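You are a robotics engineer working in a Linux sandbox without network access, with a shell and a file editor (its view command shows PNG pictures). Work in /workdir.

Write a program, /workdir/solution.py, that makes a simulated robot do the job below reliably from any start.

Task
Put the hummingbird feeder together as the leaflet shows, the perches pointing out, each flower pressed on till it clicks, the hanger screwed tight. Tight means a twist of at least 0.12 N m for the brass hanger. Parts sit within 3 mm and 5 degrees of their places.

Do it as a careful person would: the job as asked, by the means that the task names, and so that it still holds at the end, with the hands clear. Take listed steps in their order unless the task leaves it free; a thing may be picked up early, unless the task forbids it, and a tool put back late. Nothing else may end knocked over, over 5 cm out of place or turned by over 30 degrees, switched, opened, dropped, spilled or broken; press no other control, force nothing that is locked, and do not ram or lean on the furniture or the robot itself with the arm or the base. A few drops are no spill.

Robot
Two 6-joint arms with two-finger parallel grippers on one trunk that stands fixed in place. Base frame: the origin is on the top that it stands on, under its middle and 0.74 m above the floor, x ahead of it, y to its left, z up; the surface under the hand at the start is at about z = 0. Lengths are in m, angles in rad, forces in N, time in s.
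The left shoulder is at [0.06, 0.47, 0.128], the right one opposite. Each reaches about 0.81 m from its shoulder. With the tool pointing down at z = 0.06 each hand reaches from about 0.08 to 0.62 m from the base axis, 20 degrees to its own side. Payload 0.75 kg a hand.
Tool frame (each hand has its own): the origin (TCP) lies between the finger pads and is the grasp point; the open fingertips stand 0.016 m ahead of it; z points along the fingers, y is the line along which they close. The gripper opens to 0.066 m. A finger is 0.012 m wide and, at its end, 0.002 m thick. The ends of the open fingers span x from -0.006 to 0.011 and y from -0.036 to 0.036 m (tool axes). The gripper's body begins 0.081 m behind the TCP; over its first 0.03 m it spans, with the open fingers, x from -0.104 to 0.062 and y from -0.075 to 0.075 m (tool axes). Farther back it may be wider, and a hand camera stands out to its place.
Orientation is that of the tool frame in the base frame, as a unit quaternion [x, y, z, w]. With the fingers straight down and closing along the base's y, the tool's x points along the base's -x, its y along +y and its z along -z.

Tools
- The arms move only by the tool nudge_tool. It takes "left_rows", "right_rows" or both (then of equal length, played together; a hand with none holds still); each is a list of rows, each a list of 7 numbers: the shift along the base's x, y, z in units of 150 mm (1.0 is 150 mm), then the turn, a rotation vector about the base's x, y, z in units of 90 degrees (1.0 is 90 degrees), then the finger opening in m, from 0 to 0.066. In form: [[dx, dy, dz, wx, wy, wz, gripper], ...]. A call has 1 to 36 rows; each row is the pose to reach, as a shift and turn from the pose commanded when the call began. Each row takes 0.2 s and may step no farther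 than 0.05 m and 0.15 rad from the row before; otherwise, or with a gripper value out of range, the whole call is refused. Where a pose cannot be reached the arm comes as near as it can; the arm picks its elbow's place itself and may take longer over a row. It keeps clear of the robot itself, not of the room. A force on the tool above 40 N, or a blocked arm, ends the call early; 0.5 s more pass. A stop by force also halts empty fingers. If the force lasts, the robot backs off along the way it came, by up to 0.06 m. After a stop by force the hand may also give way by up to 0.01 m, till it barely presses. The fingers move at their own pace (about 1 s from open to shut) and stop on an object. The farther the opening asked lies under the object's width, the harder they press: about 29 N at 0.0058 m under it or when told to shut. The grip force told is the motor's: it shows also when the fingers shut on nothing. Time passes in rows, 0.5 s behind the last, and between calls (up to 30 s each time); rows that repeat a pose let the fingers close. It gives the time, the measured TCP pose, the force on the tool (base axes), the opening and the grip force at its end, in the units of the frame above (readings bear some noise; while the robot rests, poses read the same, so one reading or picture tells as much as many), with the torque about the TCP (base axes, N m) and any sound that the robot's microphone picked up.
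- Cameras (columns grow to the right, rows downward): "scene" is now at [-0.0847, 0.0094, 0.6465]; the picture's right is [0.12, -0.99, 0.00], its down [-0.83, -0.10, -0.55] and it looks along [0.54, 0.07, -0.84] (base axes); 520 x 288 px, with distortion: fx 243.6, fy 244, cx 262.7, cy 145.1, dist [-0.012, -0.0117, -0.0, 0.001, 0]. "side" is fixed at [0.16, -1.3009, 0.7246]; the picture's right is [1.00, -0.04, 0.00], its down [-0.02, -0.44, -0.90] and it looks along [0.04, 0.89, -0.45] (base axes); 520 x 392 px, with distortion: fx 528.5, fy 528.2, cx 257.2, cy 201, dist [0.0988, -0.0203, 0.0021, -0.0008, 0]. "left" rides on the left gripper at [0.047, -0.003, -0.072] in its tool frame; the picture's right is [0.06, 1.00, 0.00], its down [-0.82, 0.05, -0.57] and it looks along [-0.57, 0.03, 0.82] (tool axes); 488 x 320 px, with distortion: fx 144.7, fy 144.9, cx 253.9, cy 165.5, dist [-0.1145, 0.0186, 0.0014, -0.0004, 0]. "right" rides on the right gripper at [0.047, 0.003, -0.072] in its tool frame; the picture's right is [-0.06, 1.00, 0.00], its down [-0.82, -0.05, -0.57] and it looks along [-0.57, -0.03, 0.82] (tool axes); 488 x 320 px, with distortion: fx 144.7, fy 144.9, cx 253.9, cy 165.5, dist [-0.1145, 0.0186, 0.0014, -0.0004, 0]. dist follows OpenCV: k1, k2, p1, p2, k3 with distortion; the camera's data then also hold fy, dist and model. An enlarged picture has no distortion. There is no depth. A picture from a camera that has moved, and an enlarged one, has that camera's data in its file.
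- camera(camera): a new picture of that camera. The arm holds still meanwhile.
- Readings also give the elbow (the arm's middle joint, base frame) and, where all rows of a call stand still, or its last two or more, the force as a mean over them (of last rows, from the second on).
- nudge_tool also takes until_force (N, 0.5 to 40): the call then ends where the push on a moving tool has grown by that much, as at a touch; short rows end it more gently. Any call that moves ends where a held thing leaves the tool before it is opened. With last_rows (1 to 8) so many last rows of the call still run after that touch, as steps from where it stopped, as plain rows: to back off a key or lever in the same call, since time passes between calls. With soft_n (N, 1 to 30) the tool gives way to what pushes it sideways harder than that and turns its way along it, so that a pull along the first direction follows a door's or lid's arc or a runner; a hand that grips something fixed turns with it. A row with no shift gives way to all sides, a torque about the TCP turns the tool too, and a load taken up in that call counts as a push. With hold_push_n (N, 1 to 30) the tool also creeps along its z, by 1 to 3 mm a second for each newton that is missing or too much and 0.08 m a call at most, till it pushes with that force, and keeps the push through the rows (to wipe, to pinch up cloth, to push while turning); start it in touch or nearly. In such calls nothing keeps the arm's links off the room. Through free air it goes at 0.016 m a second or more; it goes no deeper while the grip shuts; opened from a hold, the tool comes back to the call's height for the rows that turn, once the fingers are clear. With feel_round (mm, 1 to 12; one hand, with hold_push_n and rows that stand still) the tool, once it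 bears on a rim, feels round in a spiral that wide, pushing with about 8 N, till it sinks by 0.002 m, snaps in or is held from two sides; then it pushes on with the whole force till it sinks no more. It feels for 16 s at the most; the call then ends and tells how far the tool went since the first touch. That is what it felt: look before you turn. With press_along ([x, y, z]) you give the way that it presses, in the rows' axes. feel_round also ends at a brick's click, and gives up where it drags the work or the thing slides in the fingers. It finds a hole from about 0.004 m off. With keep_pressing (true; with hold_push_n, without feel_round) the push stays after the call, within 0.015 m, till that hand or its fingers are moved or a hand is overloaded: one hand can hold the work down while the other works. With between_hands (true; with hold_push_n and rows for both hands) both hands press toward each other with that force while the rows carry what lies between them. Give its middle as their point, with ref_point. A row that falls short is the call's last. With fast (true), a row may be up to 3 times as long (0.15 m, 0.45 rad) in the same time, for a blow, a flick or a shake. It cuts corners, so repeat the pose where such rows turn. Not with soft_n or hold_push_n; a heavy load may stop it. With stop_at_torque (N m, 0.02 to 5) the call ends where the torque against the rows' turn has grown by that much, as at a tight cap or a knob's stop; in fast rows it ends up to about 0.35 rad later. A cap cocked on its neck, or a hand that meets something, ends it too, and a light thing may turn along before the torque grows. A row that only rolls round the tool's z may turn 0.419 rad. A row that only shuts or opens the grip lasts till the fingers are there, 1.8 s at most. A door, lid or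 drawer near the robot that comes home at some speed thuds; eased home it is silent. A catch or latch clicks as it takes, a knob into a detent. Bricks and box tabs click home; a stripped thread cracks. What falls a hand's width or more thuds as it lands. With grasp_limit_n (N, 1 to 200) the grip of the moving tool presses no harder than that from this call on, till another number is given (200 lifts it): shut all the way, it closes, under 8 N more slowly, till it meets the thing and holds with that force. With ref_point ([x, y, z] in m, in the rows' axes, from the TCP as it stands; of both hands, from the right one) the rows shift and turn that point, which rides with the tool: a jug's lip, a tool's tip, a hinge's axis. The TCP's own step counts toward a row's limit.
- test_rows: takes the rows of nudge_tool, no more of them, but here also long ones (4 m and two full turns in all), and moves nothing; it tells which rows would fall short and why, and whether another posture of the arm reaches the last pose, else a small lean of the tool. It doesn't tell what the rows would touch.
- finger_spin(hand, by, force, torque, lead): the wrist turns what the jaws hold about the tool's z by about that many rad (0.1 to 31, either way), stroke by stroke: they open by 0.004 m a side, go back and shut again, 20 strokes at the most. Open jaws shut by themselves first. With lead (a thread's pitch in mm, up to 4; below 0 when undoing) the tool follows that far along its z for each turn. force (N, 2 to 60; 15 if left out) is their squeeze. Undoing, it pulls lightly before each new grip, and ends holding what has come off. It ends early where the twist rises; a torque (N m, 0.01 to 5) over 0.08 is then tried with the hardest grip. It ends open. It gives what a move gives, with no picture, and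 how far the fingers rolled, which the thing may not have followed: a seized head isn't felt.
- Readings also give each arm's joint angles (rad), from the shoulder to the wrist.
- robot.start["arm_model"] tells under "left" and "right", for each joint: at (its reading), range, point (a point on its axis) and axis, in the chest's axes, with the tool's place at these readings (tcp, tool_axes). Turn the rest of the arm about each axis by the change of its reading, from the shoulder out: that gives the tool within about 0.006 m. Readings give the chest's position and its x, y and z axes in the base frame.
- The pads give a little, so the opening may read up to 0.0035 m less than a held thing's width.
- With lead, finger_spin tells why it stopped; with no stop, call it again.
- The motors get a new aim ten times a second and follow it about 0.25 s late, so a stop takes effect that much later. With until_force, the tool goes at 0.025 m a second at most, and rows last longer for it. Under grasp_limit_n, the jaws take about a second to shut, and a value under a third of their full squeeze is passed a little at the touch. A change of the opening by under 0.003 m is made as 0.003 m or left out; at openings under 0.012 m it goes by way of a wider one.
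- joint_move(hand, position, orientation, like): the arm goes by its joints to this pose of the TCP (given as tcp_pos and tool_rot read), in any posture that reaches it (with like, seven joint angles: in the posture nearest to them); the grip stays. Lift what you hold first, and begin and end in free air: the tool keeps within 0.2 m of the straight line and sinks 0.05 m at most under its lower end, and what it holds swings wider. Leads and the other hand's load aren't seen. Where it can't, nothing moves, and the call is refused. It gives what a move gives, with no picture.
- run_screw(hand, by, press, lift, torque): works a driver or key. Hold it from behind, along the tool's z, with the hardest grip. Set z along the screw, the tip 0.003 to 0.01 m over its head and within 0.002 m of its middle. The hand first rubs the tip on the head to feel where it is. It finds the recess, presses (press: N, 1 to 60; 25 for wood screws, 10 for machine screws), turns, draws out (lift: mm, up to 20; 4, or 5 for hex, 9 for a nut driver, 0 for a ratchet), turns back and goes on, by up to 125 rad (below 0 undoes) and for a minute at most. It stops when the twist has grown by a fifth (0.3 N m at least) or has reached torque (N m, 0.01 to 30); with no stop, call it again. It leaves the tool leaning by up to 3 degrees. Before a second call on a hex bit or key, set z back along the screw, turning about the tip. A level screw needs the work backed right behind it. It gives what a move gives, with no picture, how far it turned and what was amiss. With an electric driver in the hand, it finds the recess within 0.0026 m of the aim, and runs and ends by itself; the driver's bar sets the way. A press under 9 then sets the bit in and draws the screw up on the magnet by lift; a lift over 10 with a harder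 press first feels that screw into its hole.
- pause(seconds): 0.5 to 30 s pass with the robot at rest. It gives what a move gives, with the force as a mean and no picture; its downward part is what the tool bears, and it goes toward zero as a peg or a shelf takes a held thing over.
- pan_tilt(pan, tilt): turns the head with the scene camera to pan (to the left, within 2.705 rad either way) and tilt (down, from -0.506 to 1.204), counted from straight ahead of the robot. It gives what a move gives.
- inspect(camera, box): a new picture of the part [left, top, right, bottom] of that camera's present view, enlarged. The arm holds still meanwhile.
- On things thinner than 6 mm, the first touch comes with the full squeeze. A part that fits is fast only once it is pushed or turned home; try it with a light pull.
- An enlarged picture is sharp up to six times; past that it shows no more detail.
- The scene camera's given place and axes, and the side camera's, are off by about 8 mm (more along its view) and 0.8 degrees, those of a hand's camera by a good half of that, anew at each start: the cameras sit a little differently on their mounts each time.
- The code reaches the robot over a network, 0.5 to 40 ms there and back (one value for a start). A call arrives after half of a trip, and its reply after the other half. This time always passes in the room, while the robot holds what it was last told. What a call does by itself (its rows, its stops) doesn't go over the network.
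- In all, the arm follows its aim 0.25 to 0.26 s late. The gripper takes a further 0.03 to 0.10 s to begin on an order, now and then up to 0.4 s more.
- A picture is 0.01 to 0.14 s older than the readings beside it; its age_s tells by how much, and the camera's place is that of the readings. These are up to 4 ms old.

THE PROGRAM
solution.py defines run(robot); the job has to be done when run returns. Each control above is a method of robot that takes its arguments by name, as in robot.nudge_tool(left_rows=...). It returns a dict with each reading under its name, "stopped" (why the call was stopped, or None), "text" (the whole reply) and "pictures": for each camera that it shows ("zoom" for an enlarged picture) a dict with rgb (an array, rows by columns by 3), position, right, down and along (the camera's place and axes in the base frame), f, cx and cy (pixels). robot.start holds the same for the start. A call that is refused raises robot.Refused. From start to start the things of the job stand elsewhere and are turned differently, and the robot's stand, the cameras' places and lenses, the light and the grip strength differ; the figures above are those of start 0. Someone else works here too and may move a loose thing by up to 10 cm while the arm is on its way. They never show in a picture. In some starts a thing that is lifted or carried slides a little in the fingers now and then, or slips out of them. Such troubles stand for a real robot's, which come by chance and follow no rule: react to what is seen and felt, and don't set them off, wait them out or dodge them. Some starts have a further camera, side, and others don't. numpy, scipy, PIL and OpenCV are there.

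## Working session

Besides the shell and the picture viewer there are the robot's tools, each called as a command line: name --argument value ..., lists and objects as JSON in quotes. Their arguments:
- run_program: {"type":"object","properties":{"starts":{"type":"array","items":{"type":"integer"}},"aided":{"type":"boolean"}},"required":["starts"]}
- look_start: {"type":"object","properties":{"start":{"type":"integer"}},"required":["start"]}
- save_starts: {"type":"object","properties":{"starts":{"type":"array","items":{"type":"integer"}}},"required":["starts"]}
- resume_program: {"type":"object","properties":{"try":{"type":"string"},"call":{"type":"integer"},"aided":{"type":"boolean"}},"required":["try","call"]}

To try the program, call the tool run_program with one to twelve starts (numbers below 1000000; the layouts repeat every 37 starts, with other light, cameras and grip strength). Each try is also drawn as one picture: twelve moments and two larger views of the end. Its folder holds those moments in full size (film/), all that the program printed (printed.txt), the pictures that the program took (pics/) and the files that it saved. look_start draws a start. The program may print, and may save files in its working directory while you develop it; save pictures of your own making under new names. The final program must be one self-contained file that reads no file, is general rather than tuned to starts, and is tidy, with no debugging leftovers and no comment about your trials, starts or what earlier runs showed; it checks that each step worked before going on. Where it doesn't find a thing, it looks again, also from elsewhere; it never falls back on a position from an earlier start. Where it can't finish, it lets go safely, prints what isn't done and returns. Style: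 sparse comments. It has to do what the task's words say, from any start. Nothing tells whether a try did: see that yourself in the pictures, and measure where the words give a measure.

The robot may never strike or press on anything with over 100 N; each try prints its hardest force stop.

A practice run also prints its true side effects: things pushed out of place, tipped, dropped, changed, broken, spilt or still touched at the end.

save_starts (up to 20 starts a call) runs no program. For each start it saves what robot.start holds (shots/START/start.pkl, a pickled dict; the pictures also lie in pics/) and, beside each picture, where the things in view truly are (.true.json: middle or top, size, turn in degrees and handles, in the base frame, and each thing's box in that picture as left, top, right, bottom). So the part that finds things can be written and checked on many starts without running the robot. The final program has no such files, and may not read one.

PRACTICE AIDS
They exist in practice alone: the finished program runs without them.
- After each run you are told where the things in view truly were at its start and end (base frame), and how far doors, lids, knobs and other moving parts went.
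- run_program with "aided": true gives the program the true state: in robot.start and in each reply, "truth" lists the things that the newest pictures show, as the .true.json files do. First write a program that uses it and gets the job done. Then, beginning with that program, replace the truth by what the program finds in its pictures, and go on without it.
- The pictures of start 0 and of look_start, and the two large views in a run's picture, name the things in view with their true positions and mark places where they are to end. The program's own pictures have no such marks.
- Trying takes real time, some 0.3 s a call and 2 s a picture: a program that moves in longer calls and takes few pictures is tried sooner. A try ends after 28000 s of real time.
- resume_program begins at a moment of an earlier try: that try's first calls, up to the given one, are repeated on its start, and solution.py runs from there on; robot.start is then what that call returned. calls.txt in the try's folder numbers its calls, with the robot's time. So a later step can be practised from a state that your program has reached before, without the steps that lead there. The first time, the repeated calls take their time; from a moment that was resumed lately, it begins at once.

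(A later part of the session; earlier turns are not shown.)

View /workdir/scratch/a.png

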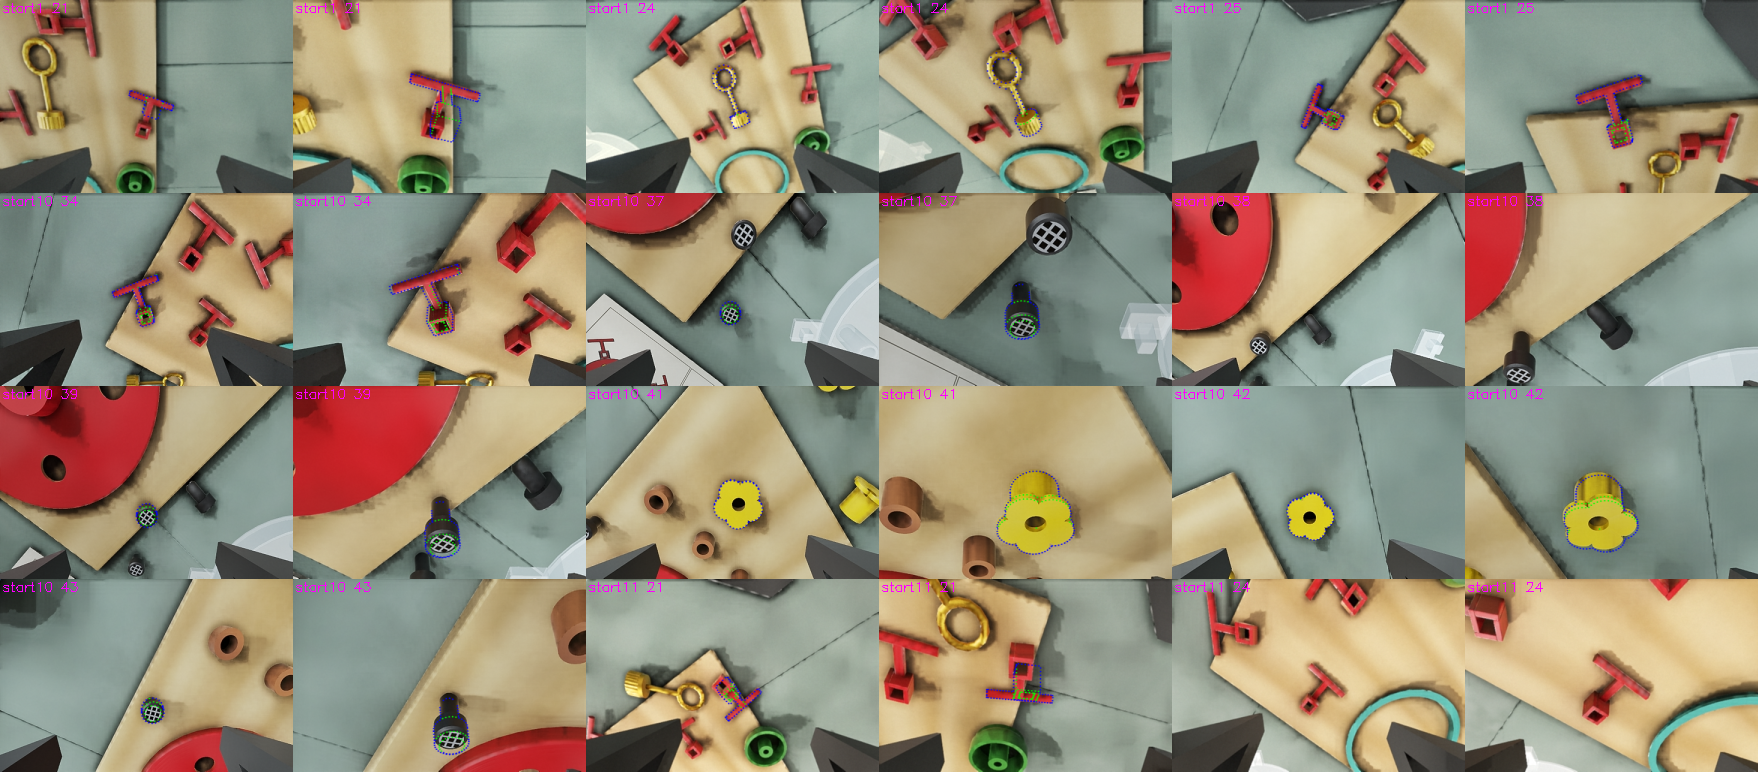

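```bash
cd /workdir && ls && wc -l src/*.py tools/*
```

```text
__pycache__
old
pics
runs
scratch
shots
solution.py
src
start0
tools
   233 src/a_geo.py
    80 src/b_chain.py
    78 src/c_picture.py
   164 src/d_fit.py
   119 src/e_parts.py
   272 src/f_arm.py
   194 src/g_sight.py
    68 src/h_calibrate.py
   170 src/i_plan.py
   470 src/j_job.py
     1 tools/b.sh
     5 tools/build.py
     9 tools/dbg.py
   155 tools/dev.py
    16 tools/draw.py
    17 tools/lib.py
    15 tools/mont.py
     3 tools/sub.py
    19 tools/truth.py
  2088 total
```

```bash
cd /workdir && cat src/a_geo.py src/b_chain.py src/c_picture.py
```

```text
import copy
import functools
import itertools
import re

import cv2
import numpy as np
from scipy.optimize import least_squares
from scipy.spatial import ConvexHull
from scipy.spatial.transform import Rotation

X, Y, Z = np.eye(3)
DEG = np.pi / 180


def norm(v):
    return np.linalg.norm(v, axis=-1)


def unit(v):
    v = np.asarray(v, float)
    return v / np.maximum(norm(v), 1e-12)[..., None]


def rot(w):
    return cv2.Rodrigues(np.asarray(w, float))[0]


def rotvec(R):
    return Rotation.from_matrix(R[:3, :3]).as_rotvec()


def pose(p=(0, 0, 0), R=None):
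    T = np.eye(4)
    T[:3, 3] = p
    if R is not None:
        T[:3, :3] = R
    return T


def turn(w):
    return pose(R=rot(w))


def inv(T):
    return pose(-T[:3, :3].T @ T[:3, 3], T[:3, :3].T)


def apply(T, P):
    return np.asarray(P, float) @ T[:3, :3].T + T[:3, 3]


def angle(a, b):
    return np.arctan2(norm(np.cross(a, b)), np.dot(a, b))


def align(a, b):
    """The least rotation that takes direction a to b."""
    return rot(unit(np.cross(a, b)) * angle(a, b))


def heading(a):
    return np.array([np.cos(a), np.sin(a), 0.0])


def bearing(v):
    return np.arctan2(v[1], v[0])


def flat(v):
    return np.asarray(v, float) * [1, 1, 0]


def raised(T, by):
    return pose(Z * by) @ T


def swung(T, w, about):
    """T turned by the rotation vector w about a point."""
    return pose(about) @ turn(w) @ pose(-about) @ T


def wrap(a, period=2 * np.pi):
    return (a + period / 2) % period - period / 2


def frame(z, x):
    z = unit(z)
    y = unit(np.cross(z, x))
    return np.column_stack([np.cross(y, z), y, z])


def along(a, b, step):
    n = max(1, int(norm(b - a) / step))
    return a + (np.arange(n)[:, None] + 0.5) / n * (b - a), np.tile(unit(b - a), (n, 1))


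class Tube:
    """A cylinder about the z of its frame, hollow if inner is given."""

    def __init__(self, outer, z0, z1, inner=0.0, at=(0, 0, 0), R=None, solid=True, drawn="tbs"):
        self.outer, self.inner, self.z0, self.z1 = outer, inner, z0, z1
        self.T, self.solid, self.drawn = pose(at, R), solid, drawn
        self.back = inv(self.T)
        self.middle, self.size = apply(self.T, Z * (z0 + z1) / 2), np.hypot(outer, (z1 - z0) / 2)

    def moved(self, T):
        T = T @ self.T
        return Tube(self.outer, self.z0, self.z1, self.inner, T[:3, 3], T[:3, :3], self.solid, self.drawn)

    def hit(self, eye, dirs, grow=0.0):
        o, d = apply(self.back, eye), dirs @ self.T[:3, :3]
        a = np.maximum(d[:, 0] ** 2 + d[:, 1] ** 2, 1e-12)
        mid = -(d[:, :2] @ o[:2]) / a
        near = o[0] ** 2 + o[1] ** 2 - a * mid ** 2

        def span(r):
            half = np.sqrt(np.maximum(r * r - near, 0) / a)
            return mid - half, mid + half

        dz = np.where(np.abs(d[:, 2]) < 1e-9, 1e-9, d[:, 2])
        s0, s1 = (self.z0 - grow - o[2]) / dz, (self.z1 + grow - o[2]) / dz
        t0, t1 = span(self.outer + grow)
        t0, t1 = np.maximum(t0, np.minimum(s0, s1)), np.minimum(t1, np.maximum(s0, s1))
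        if self.inner:
            h0, h1 = span(self.inner - grow)
            t0 = np.where((t0 >= h0) & (t0 < h1), h1, t0)
        return np.where((t0 < t1) & (t1 > 0), t0, np.inf)

    def distance(self, P):
        Q = apply(self.back, P)
        r = np.hypot(Q[:, 0], Q[:, 1])
        a = np.maximum(r - self.outer, self.inner - r) if self.inner else r - self.outer
        b = np.maximum(Q[:, 2] - self.z1, self.z0 - Q[:, 2])
        return np.hypot(np.maximum(a, 0), np.maximum(b, 0)) + np.minimum(np.maximum(a, b), 0)

    def edges(self, eye, step):
        o, out = apply(self.back, eye), []
        circles = dict(t=(self.outer, self.z1), b=(self.outer, self.z0),
                       T=(self.inner, self.z1), B=(self.inner, self.z0))
        for key, (r, z) in circles.items():
            if key in self.drawn:
                n = max(8, int(2 * np.pi * r / step))
                c, s = np.cos(np.arange(n) * 2 * np.pi / n), np.sin(np.arange(n) * 2 * np.pi / n)
                out.append((np.column_stack([r * c, r * s, np.full(n, z)]), np.column_stack([-s, c, 0 * c])))
        far = np.hypot(o[0], o[1])
        if "s" in self.drawn and far > self.outer:
            for side in (-1, 1):
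                p = self.outer * heading(bearing(o) + side * np.arccos(self.outer / far))
                out.append(along(p + Z * self.z0, p + Z * self.z1, step))
        return [(apply(self.T, P), D @ self.T[:3, :3].T) for P, D in out]


class Block:
    """The convex hull of some corners."""

    def __init__(self, corners, solid=True, lines=None):
        self.corners, self.solid = np.array(corners, float), solid
        self.middle = self.corners.mean(0)
        self.size = norm(self.corners - self.middle).max()
        hull = ConvexHull(self.corners)
        self.planes = hull.equations[np.unique(hull.equations.round(5), axis=0, return_index=True)[1]]
        on = np.abs(self.corners @ self.planes[:, :3].T + self.planes[:, 3]) < 1e-3
        self.lines = lines if lines is not None else [
            (i, j) for i in range(len(on)) for j in range(i) if (on[i] & on[j]).sum() > 1]

    def moved(self, T):
        return Block(apply(T, self.corners), self.solid, self.lines)

    def hit(self, eye, dirs, grow=0.0):
        slope = dirs @ self.planes[:, :3].T
        slope = np.where(np.abs(slope) < 1e-9, 1e-9, slope)
        t = (np.reshape(grow, (-1, 1)) - (self.planes[:, :3] @ eye + self.planes[:, 3])) / slope
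        t0, t1 = np.where(slope < 0, t, -np.inf).max(1), np.where(slope > 0, t, np.inf).min(1)
        return np.where((t0 < t1) & (t1 > 0), t0, np.inf)

    def distance(self, P):
        return (P @ self.planes[:, :3].T + self.planes[:, 3]).max(1)

    def edges(self, eye, step):
        return [along(self.corners[i], self.corners[j], step) for i, j in self.lines]


def box(xs, ys, zs, T=np.eye(4), **options):
    return Block(apply(T, [(x, y, z) for x in xs for y in ys for z in zs]), **options)


def first_hit(shapes, eye, dirs, grow=0.0):
    t = np.full(len(dirs), np.inf)
    for shape in shapes:
        if shape.solid:
            to = shape.middle - eye
            near = to @ to - (dirs @ to) ** 2 < (shape.size + 2 * grow) ** 2
            if near.any():
                t[near] = np.minimum(t[near], shape.hit(eye, dirs[near], grow))
    return t


class Model:
    """Shapes, each with the name of its colour."""

    def __init__(self, colour, shapes):
        self.shapes, self.colours = list(shapes), [colour] * len(shapes)

    def plus(self, other, T=np.eye(4)):
        both = Model(None, self.shapes + [shape.moved(T) for shape in other.shapes])
        both.colours = self.colours + other.colours
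        return both

    def distance(self, P):
        """The least distance of these points from the model, below 0 if one is inside."""
        return min(shape.distance(P).min(initial=1e3) for shape in self.shapes if shape.solid)

    def points(self):
        """Points all over its edges."""
        eyes = [500 * heading(k * np.pi / 4) + 30 * Z for k in range(3)]
        P = np.vstack([P for eye in eyes for shape in self.shapes for P, _ in shape.edges(eye, 2.5)])
        return P[np.unique(P.round(1), axis=0, return_index=True)[1]]

    def edges(self, eye, step, gap):
        """Visible edge points, their directions, the side of the background (0: neither) and their shapes."""
        found = [(P, D, np.full(len(P), k)) for k, shape in enumerate(self.shapes) for P, D in shape.edges(eye, step)]
        P, D, owner = (np.concatenate(v) for v in zip(*found))
        far, dirs = norm(P - eye), unit(P - eye)
        solid = np.array([shape.solid for shape in self.shapes])[owner]
        seen = norm(np.cross(dirs, D)) > 0.12
        for k, shape in enumerate(self.shapes):
            if shape.solid:
                seen &= shape.hit(eye, dirs, np.where((owner == k) | ~solid, -0.03, 0.03)) > far
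        P, D = P[seen], D[seen]
        side = unit(np.cross(D, P - eye)) * gap
        free = np.isinf(first_hit(self.shapes, eye, unit(np.vstack([P + side, P - side]) - eye))).reshape(2, -1)
        return P, D, free[0].astype(int) - free[1], owner[seen]
JOINTS = [0, 1, 3, 4, 5, 6]


def read_pose(reply, hand):
    return pose(np.array(reply[hand + "_tcp_pos"]) * 1000,
                Rotation.from_quat(reply[hand + "_tool_rot"]).as_matrix())


def twist(A, B):
    """Shift and turn, in base axes, from pose A to pose B."""
    return np.r_[B[:3, 3] - A[:3, 3], rotvec(B[:3, :3] @ A[:3, :3].T)]


class Chain:
    """Kinematics of one arm."""

    def __init__(self, start, hand):
        model = start["arm_model"][hand]
        chest = pose(np.array(start["chest position"]) * 1000, np.array(start["chest axes"]).T)
        self.home = np.array(model["at"])[JOINTS]
        self.low, self.high = np.array(model["range"])[JOINTS].T
        self.points = apply(chest, np.array(model["point"])[JOINTS] * 1000)
        self.axes = unit(np.array(model["axis"])[JOINTS] @ chest[:3, :3].T)
        tool = np.array(model["tool_axes"])
        self.tool = chest @ pose(np.array(model["tcp"]) * 1000, frame(tool[2], tool[0]))
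        self.span = norm(self.points[2] - self.points[1]) + norm(self.points[4] - self.points[2]) - 13

    def links(self, q):
        T, points, axes = np.eye(4), [], []
        for point, axis, by in zip(self.points, self.axes, q - self.home):
            points.append(apply(T, point))
            axes.append(T[:3, :3] @ axis)
            R = rot(axis * by)
            T = T @ pose(point - R @ point, R)
        return T @ self.tool, np.array(points), np.array(axes)

    def forward(self, q):
        return self.links(q)[0]

    def slack(self, q):
        """How much farther the arm could stretch."""
        points = self.links(q)[1]
        return self.span - norm(points[4] - points[1])

    def jacobian(self, q):
        T, points, axes = self.links(q)
        return T, np.vstack([np.cross(axes, T[:3, 3] - points).T, axes.T])

    def refine(self, goal, q):
        for _ in range(40):
            T, J = self.jacobian(q)
            e = twist(T, goal)
            if norm(e[:3]) < 0.005 and norm(e[3:]) < 2e-5:
                return q
            W = np.array([1, 1, 1, 200, 200, 200])
            J = J * W[:, None]
            dq = np.linalg.solve(J.T @ J + 4 * np.eye(6), J.T @ (e * W))
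            q = q + dq * min(1, 0.4 / np.abs(dq).max())
        return None

    def allows(self, q):
        """Whether the joints are off their ends and the elbow keeps over the table, away from the walls."""
        elbow = self.links(q)[1][2]
        return (q > self.low + 0.08).all() and (q < self.high - 0.08).all() and abs(elbow[1]) < 632 and elbow[0] > -170

    def inverse(self, goal):
        """The elbow-up joint angles for a tool pose, or None if it is out of reach."""
        wrist = apply(goal, apply(inv(self.tool), self.points[4])) - self.points[0]
        was = self.points[4] - self.points[0]
        swing = wrap(bearing(wrist) - bearing(was)) * self.axes[0, 2]
        if norm(wrist + self.points[0] - self.points[1]) > self.span:
            return None
        q = np.array([self.home[0] + swing, 0.2, 1.5, 0, 1.4, 0])
        T, _, axes = self.links(q)
        q[5] = bearing(T[:3, :3].T @ align(goal[:3, 2], T[:3, 2]) @ goal[:3, 0]) * (axes[5] @ T[:3, 2])
        q = self.refine(goal, q)
        if q is None or abs(q[3]) > 1.6:
            return None
        q[5] = wrap(q[5])
        return q if self.allows(q) else None
class Picture:
    """One picture with its lens. `place` is the camera's pose; `hidden` lists models in the way, with their poses."""

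    def __init__(self, data):
        self.rgb = np.asarray(data["rgb"])
        self.height, self.width = self.rgb.shape[:2]
        self.f = float(data["f"])
        self.K = np.array([[self.f, 0, data["cx"]], [0, data.get("fy", self.f), data["cy"]], [0, 0, 1]], float)
        self.dist = np.array(data.get("dist", np.zeros(5)), float)
        self.place = pose(np.array(data["position"]) * 1000, frame(data["along"], data["right"]))
        self.smooth = cv2.GaussianBlur(self.rgb.astype(np.float32), (0, 0), 0.7)
        self.tints, self.hidden = {}, []

    def project(self, P):
        P = np.atleast_2d(P)
        z = np.maximum(P[:, 2], 0.35 * np.hypot(P[:, 0], P[:, 1]) + 1e-6)
        x, y = P[:, 0] / z, P[:, 1] / z
        if self.dist.any():
            k1, k2, p1, p2, k3 = self.dist
            r = x * x + y * y
            x, y = x * k + 2 * p1 * x * y + p2 * (r + 2 * x * x), y * k + 2 * p2 * x * y + p1 * (r + 2 * y * y)
        return np.column_stack([x * self.K[0, 0] + self.K[0, 2], y * self.K[1, 1] + self.K[1, 2]])

    def rays(self, uv):
        uv = np.asarray(uv, float).reshape(-1, 1, 2)
        xy = cv2.undistortPointsIter(uv, self.K, self.dist, None, None, (cv2.TERM_CRITERIA_COUNT, 30, 0))[:, 0]
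        return unit(np.column_stack([xy, np.ones(len(xy))]))

    def pixels(self, P):
        return self.project(apply(inv(self.place), P))

    def ground(self, uv, z):
        dirs = self.rays(uv) @ self.place[:3, :3].T
        return self.place[:3, 3] + dirs * ((z - self.place[2, 3]) / np.minimum(dirs[:, 2], -0.05))[:, None]

    def depth(self, P, things, grow):
        """How far the lines of sight to these points run before they meet one of the things."""
        far = np.full(len(P), np.inf)
        for model, T in things:
            eye, Q = apply(inv(T), self.place[:3, 3]), apply(inv(T), P)
            far = np.minimum(far, first_hit(model.shapes, eye, unit(Q - eye), grow))
        return far

    def clear(self, P):
        """Which of these points nothing hides."""
        return self.depth(P, self.hidden, 0.6) > norm(P - self.place[:3, 3])

    def scale(self, point):
        """Pixels to the millimetre."""
        return self.f / norm(point - self.place[:3, 3])

    def behind(self, *things):
        """The same picture with more things in the way."""
        pic = copy.copy(self)
        pic.hidden = self.hidden + list(things)
        return pic

    def shows(self, uv, border=0):
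        return ((uv >= border) & (uv <= np.array([self.width, self.height]) - 1 - border)).all(1)


def sample(image, uv):
    uv = np.asarray(uv, np.float32)
    return cv2.remap(image, uv[..., 0], uv[..., 1], cv2.INTER_LINEAR, borderMode=cv2.BORDER_REPLICATE)


def enlarged(robot, camera, lens, uv):
    size = np.array([lens.width, lens.height])
    low, high = np.clip(uv.min(0), 0, size), np.clip(uv.max(0), 0, size)
    half = size / 2 * np.clip(((high - low) / size).max(), 1 / 6, 1)
    middle = np.clip((low + high) / 2, half, size - half)
    reply = robot.inspect(camera=camera, box=[int(round(v)) for v in (*(middle - half), *(middle + half))])
    return Picture(reply["pictures"]["zoom"])


def ball(centre, radius):
    return centre + radius * unit([(x, y, z) for x in (-1, 0, 1) for y in (-1, 0, 1) for z in (-1, 0, 1)])
```

```bash
cd /workdir && cat src/d_fit.py src/e_parts.py
```

```text
def ramp(v, lo, hi):
    return np.clip((v - lo) / (hi - lo), 0, 1)


def tint(pic, name):
    """How well each pixel suits a part's colour, from 0 to 1."""
    if name not in pic.tints:
        h, s, v = np.moveaxis(cv2.cvtColor(pic.smooth / 255, cv2.COLOR_RGB2HSV), 2, 0)

        def hue(mid, full, none):
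            return ramp(np.abs(wrap(h - mid, 360)), none, full)

        if name == "red":
            out = hue(-8, 15, 23) * ramp(s, 0.15, 0.35) * ramp(v, 0.05, 0.12)
        elif name == "yellow":
            out = hue(52, 12, 20) * ramp(s, 0.42, 0.62) * ramp(v, 0.1, 0.25)
        elif name == "brass":
            out = hue(45, 14, 24) * ramp(s, 0.48, 0.68) * ramp(v, 0.08, 0.2)
        elif name == "green":
            out = hue(112, 30, 45) * ramp(s, 0.25, 0.42)
        elif name == "teal":
            out = hue(174, 14, 26) * ramp(s, 0.25, 0.45) * ramp(v, 0.1, 0.25)
        elif name == "blue":
            out = hue(212, 14, 22) * ramp(s, 0.28, 0.42)
        elif name == "brown":
            out = hue(19, 5, 9) * ramp(s, 0.3, 0.42)
        elif name == "wood":
            out = hue(38, 16, 26) * ramp(s, 0.14, 0.22)
        elif name == "dark":
            out = ramp(v, 0.5, 0.2) * ramp(s * v, 0.16, 0.08)
        elif name == "dim":
            out = 2 * (1 - v)
        elif name == "slate":
            r, g, b = np.moveaxis(pic.smooth + 25, 2, 0)
            out = ramp((r + b) / (2 * g), 0.96, 0.99) * ramp(np.abs(r - b) / g, 0.26, 0.14) * ramp(g, 200, 160)
        else:
            out = ramp(pic.smooth.min(2) / 255, 0.3, 1.0) * 2.5
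        pic.tints[name] = out.astype(np.float32)
    return pic.tints[name]


class Outline:
    """The edges that a picture should show of a model at the pose W."""

    def __init__(self, pic, model, W, spacing=4.0):
        self.pic, T = pic, inv(pic.place) @ W
        eye = inv(T)[:3, 3]
        pixel = norm(eye) / pic.f
        P, D, side, owner = model.edges(eye, spacing * pixel, 1.5 * pixel)
        Q, D = apply(T, P), D @ T[:3, :3].T
        uv = pic.project(Q)
        keep = pic.shows(uv, 3) & (Q[:, 2] > 15) & pic.clear(apply(W, P))
        self.share = (keep & (side != 0)).sum() / max(1, (side != 0).sum())
        P, Q, D, uv, side = P[keep], Q[keep], D[keep], uv[keep], side[keep]
        self.P, self.uv, self.outer, self.colours = P, uv, side != 0, np.array(model.colours)[owner[keep]]
        self.tangent = unit(pic.project(Q + 0.05 * D) - uv)
        away = pic.project(Q + 0.05 * unit(np.cross(D, Q)) * np.where(side < 0, -1, 1)[:, None]) - uv
        self.normal = self.tangent[:, ::-1] * [1, -1]
        self.normal *= np.sign((self.normal * away).sum(1))[:, None]

    def search(self, reach):
        """Find the places and strengths of the best steps in the picture across each edge point."""
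        s = np.arange(-reach - 3, reach + 4)
        grid = self.uv[:, None] + s[None, :, None] * self.normal[:, None]
        line = sum(sample(self.pic.smooth, grid + k * self.tangent[:, None]) for k in (-1.3, 0, 1.3)) / 3
        step = norm(line[:, 2:] - line[:, :-2])
        a, b, c = step[:, 1:-3], step[:, 2:-2], step[:, 3:-1]
        strength = np.where((b >= a) & (b > c), b * b / (b * b + 14.0 ** 2), 0)
        place = s[3:-3] + 0.5 * (a - c) / np.minimum(a - 2 * b + c, -1e-6) * (strength > 0)
        own = np.zeros(grid.shape[:2])
        for colour in set(self.colours):
            own[self.colours == colour] = sample(tint(self.pic, colour), grid[self.colours == colour])
        drop = ramp(own[:, 1:-5] - own[:, 5:-1], -0.02, 0.2)
        strength = strength * np.where(self.outer[:, None], 0.08 + drop, 0.6)
        best = np.argsort(-strength, 1)[:, :6]
        self.steps, self.strength = np.take_along_axis(place, best, 1), np.take_along_axis(strength, best, 1)

    def pull(self, W, blur):
        """Normal equations for a shift and turn of the model in its own axes."""
        T = inv(self.pic.place) @ W
        Q = apply(T, self.P)
        uv = self.pic.project(Q)
        G = np.column_stack([((self.pic.project(Q + 0.01 * a) - uv) * self.normal).sum(1) for a in T[:3, :3].T]) * 100
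        J = np.hstack([G, np.cross(self.P, G)])
        off = self.steps - ((uv - self.uv) * self.normal).sum(1)[:, None]
        self.met = np.minimum(1, (self.strength * np.exp(-0.5 * (off / 1.2) ** 2)).max(1) / 0.5)
        share = self.strength * np.exp(-0.5 * (off / blur) ** 2)
        total = share.sum(1) + 1e-9
        weight = total / (total + 0.15) * np.minimum(1, total + 0.3) * min(1, 80 / len(total)) / (0.5 * blur) ** 2
        return J.T @ (J * weight[:, None]), J.T @ (weight * (share * off).sum(1) / total)


def nudged(T, d):
    """T shifted and turned by d, in its own axes."""
    return T @ pose(d[:3], rot(d[3:]))


def difference(A, B):
    """The nudge from A to B."""
    off = inv(A) @ B
    return np.r_[off[:3, 3], rotvec(off)]


def trust(shift, degrees, R=np.eye(3), at=(0, 0, 0)):
    """Weights for a prior with these spreads of the point `at`, along and about the axes R."""
    lever = np.eye(6)
    lever[:3, 3:] = np.cross(np.eye(3), at).T
    root = np.kron(np.eye(2), R.T) @ lever / np.r_[np.broadcast_to(shift, 3), np.broadcast_to(degrees, 3) * DEG][:, None]
    return root.T @ root


class Fit:
    """A model's edges pulled onto those of some pictures. `score` is the share of its outline that was met.

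    The prior holds the weights of six deviations from `expected`, the first guess if there is none.
    The cameras of all pictures but the first may be a little off their places."""

    def __init__(self, pics, model, W, reach, prior, expected=None):
        expected = W if expected is None else expected
        self.pics, self.model = pics, model
        self.W, self.score, self.inner, self.share = W, 0.0, 0.0, 0.0
        drift = np.zeros(3 + 3 * len(pics))
        moves = np.tile(np.eye(6, len(drift)), (len(pics), 1, 1))
        for k in range(1, len(pics)):
            moves[k, :3, 3 + 3 * k:6 + 3 * k] = np.eye(3)
        damping = np.diag(np.r_[[0.02] * 3, [30] * 3, np.full(len(drift) - 6, 1.5)])
        for span, blurs in ((reach, np.geomspace(reach / 2, 2, 6)), (5, (2, 1.5, 1.2, 1, 1)), (3, (1, 0.8, 0.8))):
            lines = [(Outline(pic, model, nudged(W, S @ drift)), S) for pic, S in zip(pics, moves)]
            lines = [(line, S) for line, S in lines if line.outer.sum() >= 8]
            if not lines:
                return
            for line, _ in lines:
                line.search(int(span))
            for blur in blurs:
                A = damping + moves[0].T @ prior @ moves[0]
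                b = moves[0].T @ prior @ difference(W, expected) - damping @ drift
                for line, S in lines:
                    H, g = line.pull(nudged(W, S @ drift), blur)
                    A, b = A + S.T @ H @ S, b + S.T @ g
                step = np.linalg.solve(A, b)
                W, drift[6:] = nudged(W, step[:6]), drift[6:] + step[6:]
        lines = [line for line, _ in lines]
        self.W, self.weights, self.share = W, H, max(line.share for line in lines)
        self.score = np.mean([line.met[line.outer].mean() for line in lines])
        self.inner = np.mean([line.met[~line.outer].sum() / max(8, (~line.outer).sum()) for line in lines])


def slide(pic, model, W, reach):
    """Swing the model across the picture to where its outline suits its colour best."""
    line = Outline(pic, model, W, spacing=6.0)
    if line.outer.sum() < 8:
        return W, 0.0
    stride = max(1.5, reach / 14)
    s = np.arange(-14, 15) * stride
    shifts, score = np.stack(np.meshgrid(s, s), -1).reshape(-1, 1, 2), 0
    for colour in set(line.colours[line.outer]):
        own = cv2.GaussianBlur(tint(pic, colour), (0, 0), stride * 0.7)
        mine = line.outer & (line.colours == colour)
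        uv, out = line.uv[mine] + shifts, 1.5 * stride * line.normal[mine]
        score += np.clip(sample(own, uv - out) - sample(own, uv + out), -0.2, 0.6).sum(1) / 0.6 / line.outer.sum()
    best = np.argmax(score * (1 - 0.1 * (norm(shifts[:, 0]) / reach) ** 2))
    a, b = pic.rays(line.uv.mean(0) + [(0, 0), shifts[best, 0]]) @ pic.place[:3, :3].T
    eye, middle = pic.place[:3, 3], apply(W, line.P.mean(0))
    return pose((align(a, b) - np.eye(3)) @ (middle - eye)) @ W, score[best]
QUARTERS = [turn(Z * k * np.pi / 2) for k in range(4)]
TIPS = np.array([2.5, 0, 15.3])


class Hold:
    """A way to grip a part: the point between the jaws, the width there and how far the tips reach past it.

    `sides` gives a penalty for each direction, in the part's axes, in which the camera may stand."""

    def __init__(self, point, width, depth, sides=None):
        self.point, self.width, self.depth, self.sides = np.array(point, float), width, depth, sides or {0: 0}


class Kind:
    """A sort of part.

    Its seats are poses in the basin's axes, and it fits them in `spins` ways. Lowered onto one, it can first
    catch at the height `entry`, and is out of everything's way at `clear`. `mark` is the middle of its bulk."""

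    def __init__(self, name, model, mark, holds, seats=(), spins=24, entry=0.0, clear=45.0):
        self.name, self.model, self.mark, self.holds = name, model, np.array(mark, float), holds
        self.seats, self.spins, self.entry, self.clear = seats, spins, entry, clear
        self.colour, self.points = model.colours[0], model.points()
        self.radius = norm(self.points - self.mark).max()
        self.bounds = Model(None, [Tube(norm(flat(self.points)).max(), 0, self.points[:, 2].max())])

    def lowest(self, W):
        return apply(W, self.points)[:, 2].min()


def basin_shapes():
    shapes = [Tube(70, 29, 30, 67, drawn="tT"), Tube(69.8, 1.7, 29, 65, drawn="b"), Tube(65, 1, 3, drawn=""),
              Tube(8, 3, 54, drawn="s")]
    for T in QUARTERS:
        at = apply(T, [46, 0, 0])
        shapes += [box((66, 92), (-9.05, 9.05), (0.55, 7.5), T), box((79.1, 86.9), (-3.9, 3.9), (7.5, 21.7), T),
                   Tube(8.1, 3, 43.6, at=at, drawn="s"), Tube(5.45, 30, 45.6, at=at, drawn="t")]
    return shapes


def perch_shapes():
    return [box((-7.35, 7.35), (-7.35, 7.35), (0, 16)), box((-4.45, 4.45), (-4.45, 4.45), (15.99, 16.01), solid=False),
            box((6.35, 31), (-2.9, 2.9), (0.8, 5.4)), Tube(2.8, -24, 24, at=(31, 0, 3), R=rot(X * np.pi / 2))]


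def cover_shapes():
    holes = [Tube(8.2, 0, 9.5, at=apply(T, [46, 0, 0]), solid=False, drawn="t") for T in QUARTERS]
    return [Tube(74.2, 0, 9.5, drawn="tb"), Tube(16, 9.5, 34, 8.4, drawn="tTs")] + holes


def flower_shapes():
    petals = [Tube(8.85, 20, 22.4, at=9.1 * heading(k * 72 * DEG), drawn="tb") for k in range(5)]
    return [Tube(11.4, 0, 20, 9.1, drawn="bsB"), Tube(4.5, 20, 20.7, drawn="t", solid=False),
            Tube(8, 20, 20.6, drawn="")] + petals


def hanger_shapes():
    shapes = [Tube(12, 0, 16), Tube(2.3, 16, 50, drawn="s")]
    for k in range(16):
        out = np.array([np.cos(k * np.pi / 8), 0, np.sin(k * np.pi / 8)])
        shapes.append(Tube(2.3, -2.75, 2.75, at=out * 12.6 + Z * 62.6, R=frame(np.cross(out, Y), Y), drawn="s"))
    return shapes


def around(radius, z):
    return [T @ pose([radius, 0, z]) for T in QUARTERS]


BASIN = Kind("basin", Model("white", basin_shapes()).plus(Model("brass", [Tube(2.5, 54, 94, drawn="ts")])),
             (0, 0, 20), [Hold((0, 0, 45), 16, 7)])
PERCH = Kind("perch", Model("red", perch_shapes()), (2, 0, 9),
             [Hold((0, 0, 10.5), 14.7, 4.3, {180: 0, 0: 0.8, 90: 1, 270: 1}),
              Hold((0, 0, 13.5), 14.7, 2.5, {180: 1, 0: 1.8, 90: 2, 270: 2}),
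              Hold((19, 0, 3.5), 5.8, 2.5, {180: 2, 0: 2.5})],
             around(83, 7.5), spins=1, entry=14.2)
GASKET = Kind("gasket", Model("teal", [Tube(70, 8.2, 10.5, 62.7, drawn="tbT"), Tube(65, 0, 8.2, 62.7, drawn="bB")]),
              (0, 0, 6), [Hold((0, 66.35, 9), 7.3, 3, {0: 0, 180: 0})], [pose(Z * 21.8)], entry=8.2, clear=86)
COVER = Kind("cover", Model("red", cover_shapes()), (0, 0, 10), [Hold((0, 0, 22), 32, 8)],
             [pose(Z * 25.3)], spins=4, entry=13.3, clear=82)
GUARD = Kind("bee guard", Model("dim", [Tube(4, 1.5, 15.3, drawn="s"), Tube(3, 0, 2, drawn="b"),
                                        Tube(7.45, 15.3, 23.4), Tube(5.5, 20, 24.8, drawn="t")]),
             (0, 0, 17), [Hold((0, 0, 19.8), 14.9, 3.3)], around(46, 30.3), entry=15.3)
FLOWER = Kind("flower", Model("yellow", flower_shapes()), (0, 0, 16),
              [Hold((0, 0, 21.2), 35.4, 5), Hold((0, 0, 7), 22.8, 4, {0: 1})], around(46, 36.8), entry=18.3)
MOAT = Kind("ant moat", Model("green", [Tube(25, 20, 21, 21.8, drawn="tT"), Tube(22, 0, 20, 21, drawn="b"),
                                        Tube(21.8, 0, 3, 3.5, drawn=""), Tube(8, 3, 25, 3.5, drawn="tTs")]),
            (0, 0, 14), [Hold((0, 0, 20), 16, 5), Hold((0, 0, 20.5), 50, 5, {0: 1.5})], [pose(Z * 59.3)],
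            entry=34.7, clear=58)
HANGER = Kind("hanger", Model("brass", hanger_shapes()), (0, 0, 9), [Hold((0, 0, 8.5), 24, 4.5)],
              [pose(Z * 84.3)], entry=9.7, clear=35)
STEPS = [PERCH, GASKET, COVER, GUARD, FLOWER, MOAT, HANGER]


@functools.lru_cache(None)
def fingers(gap):
    tip = [(x, y, TIPS[2]) for y in (0, 1.5) for x in (8, -2)]
    waist = [(x, y, -25) for y in (4, 20) for x in (15.8, -16.6)]
    knee = [(x, y, z) for y in (4.5, 23) for x, z in ((23, -40), (30, -50), (26, -60), (-25, -55))]
    shapes = []
    for side in (-1, 1):
        for corners, lines in ((tip + waist, [(0, 1), (0, 2), (0, 4), (2, 6), (1, 5)]), (waist + knee, [])):
            shapes.append(Block([(x, side * (gap / 2 + y), z) for x, y, z in corners], lines=lines))
    return Model("dark", shapes)


@functools.lru_cache(None)
def gripper(gap):
    """The fingers with the rail, the camera, the motor and the wrist."""
    def slab(profile, half):
        return Block([(x, y, z) for x, z in profile for y in (-half, half)])

    return fingers(gap).plus(Model("dark", [
        box((-20, 20), (-75, 75), (-95, -73)), slab([(35, -66), (57, -70), (65, -82), (44, -135), (0, -95)], 22),
        slab([(0, -81), (-95, -96), (-104, -121), (-60, -135), (0, -135)], 27), box((-35, 44), (-35, 35), (-205, -95))]))


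@functools.lru_cache(None)
def corners(gap):
    return np.vstack([shape.corners for shape in gripper(gap).shapes])
```

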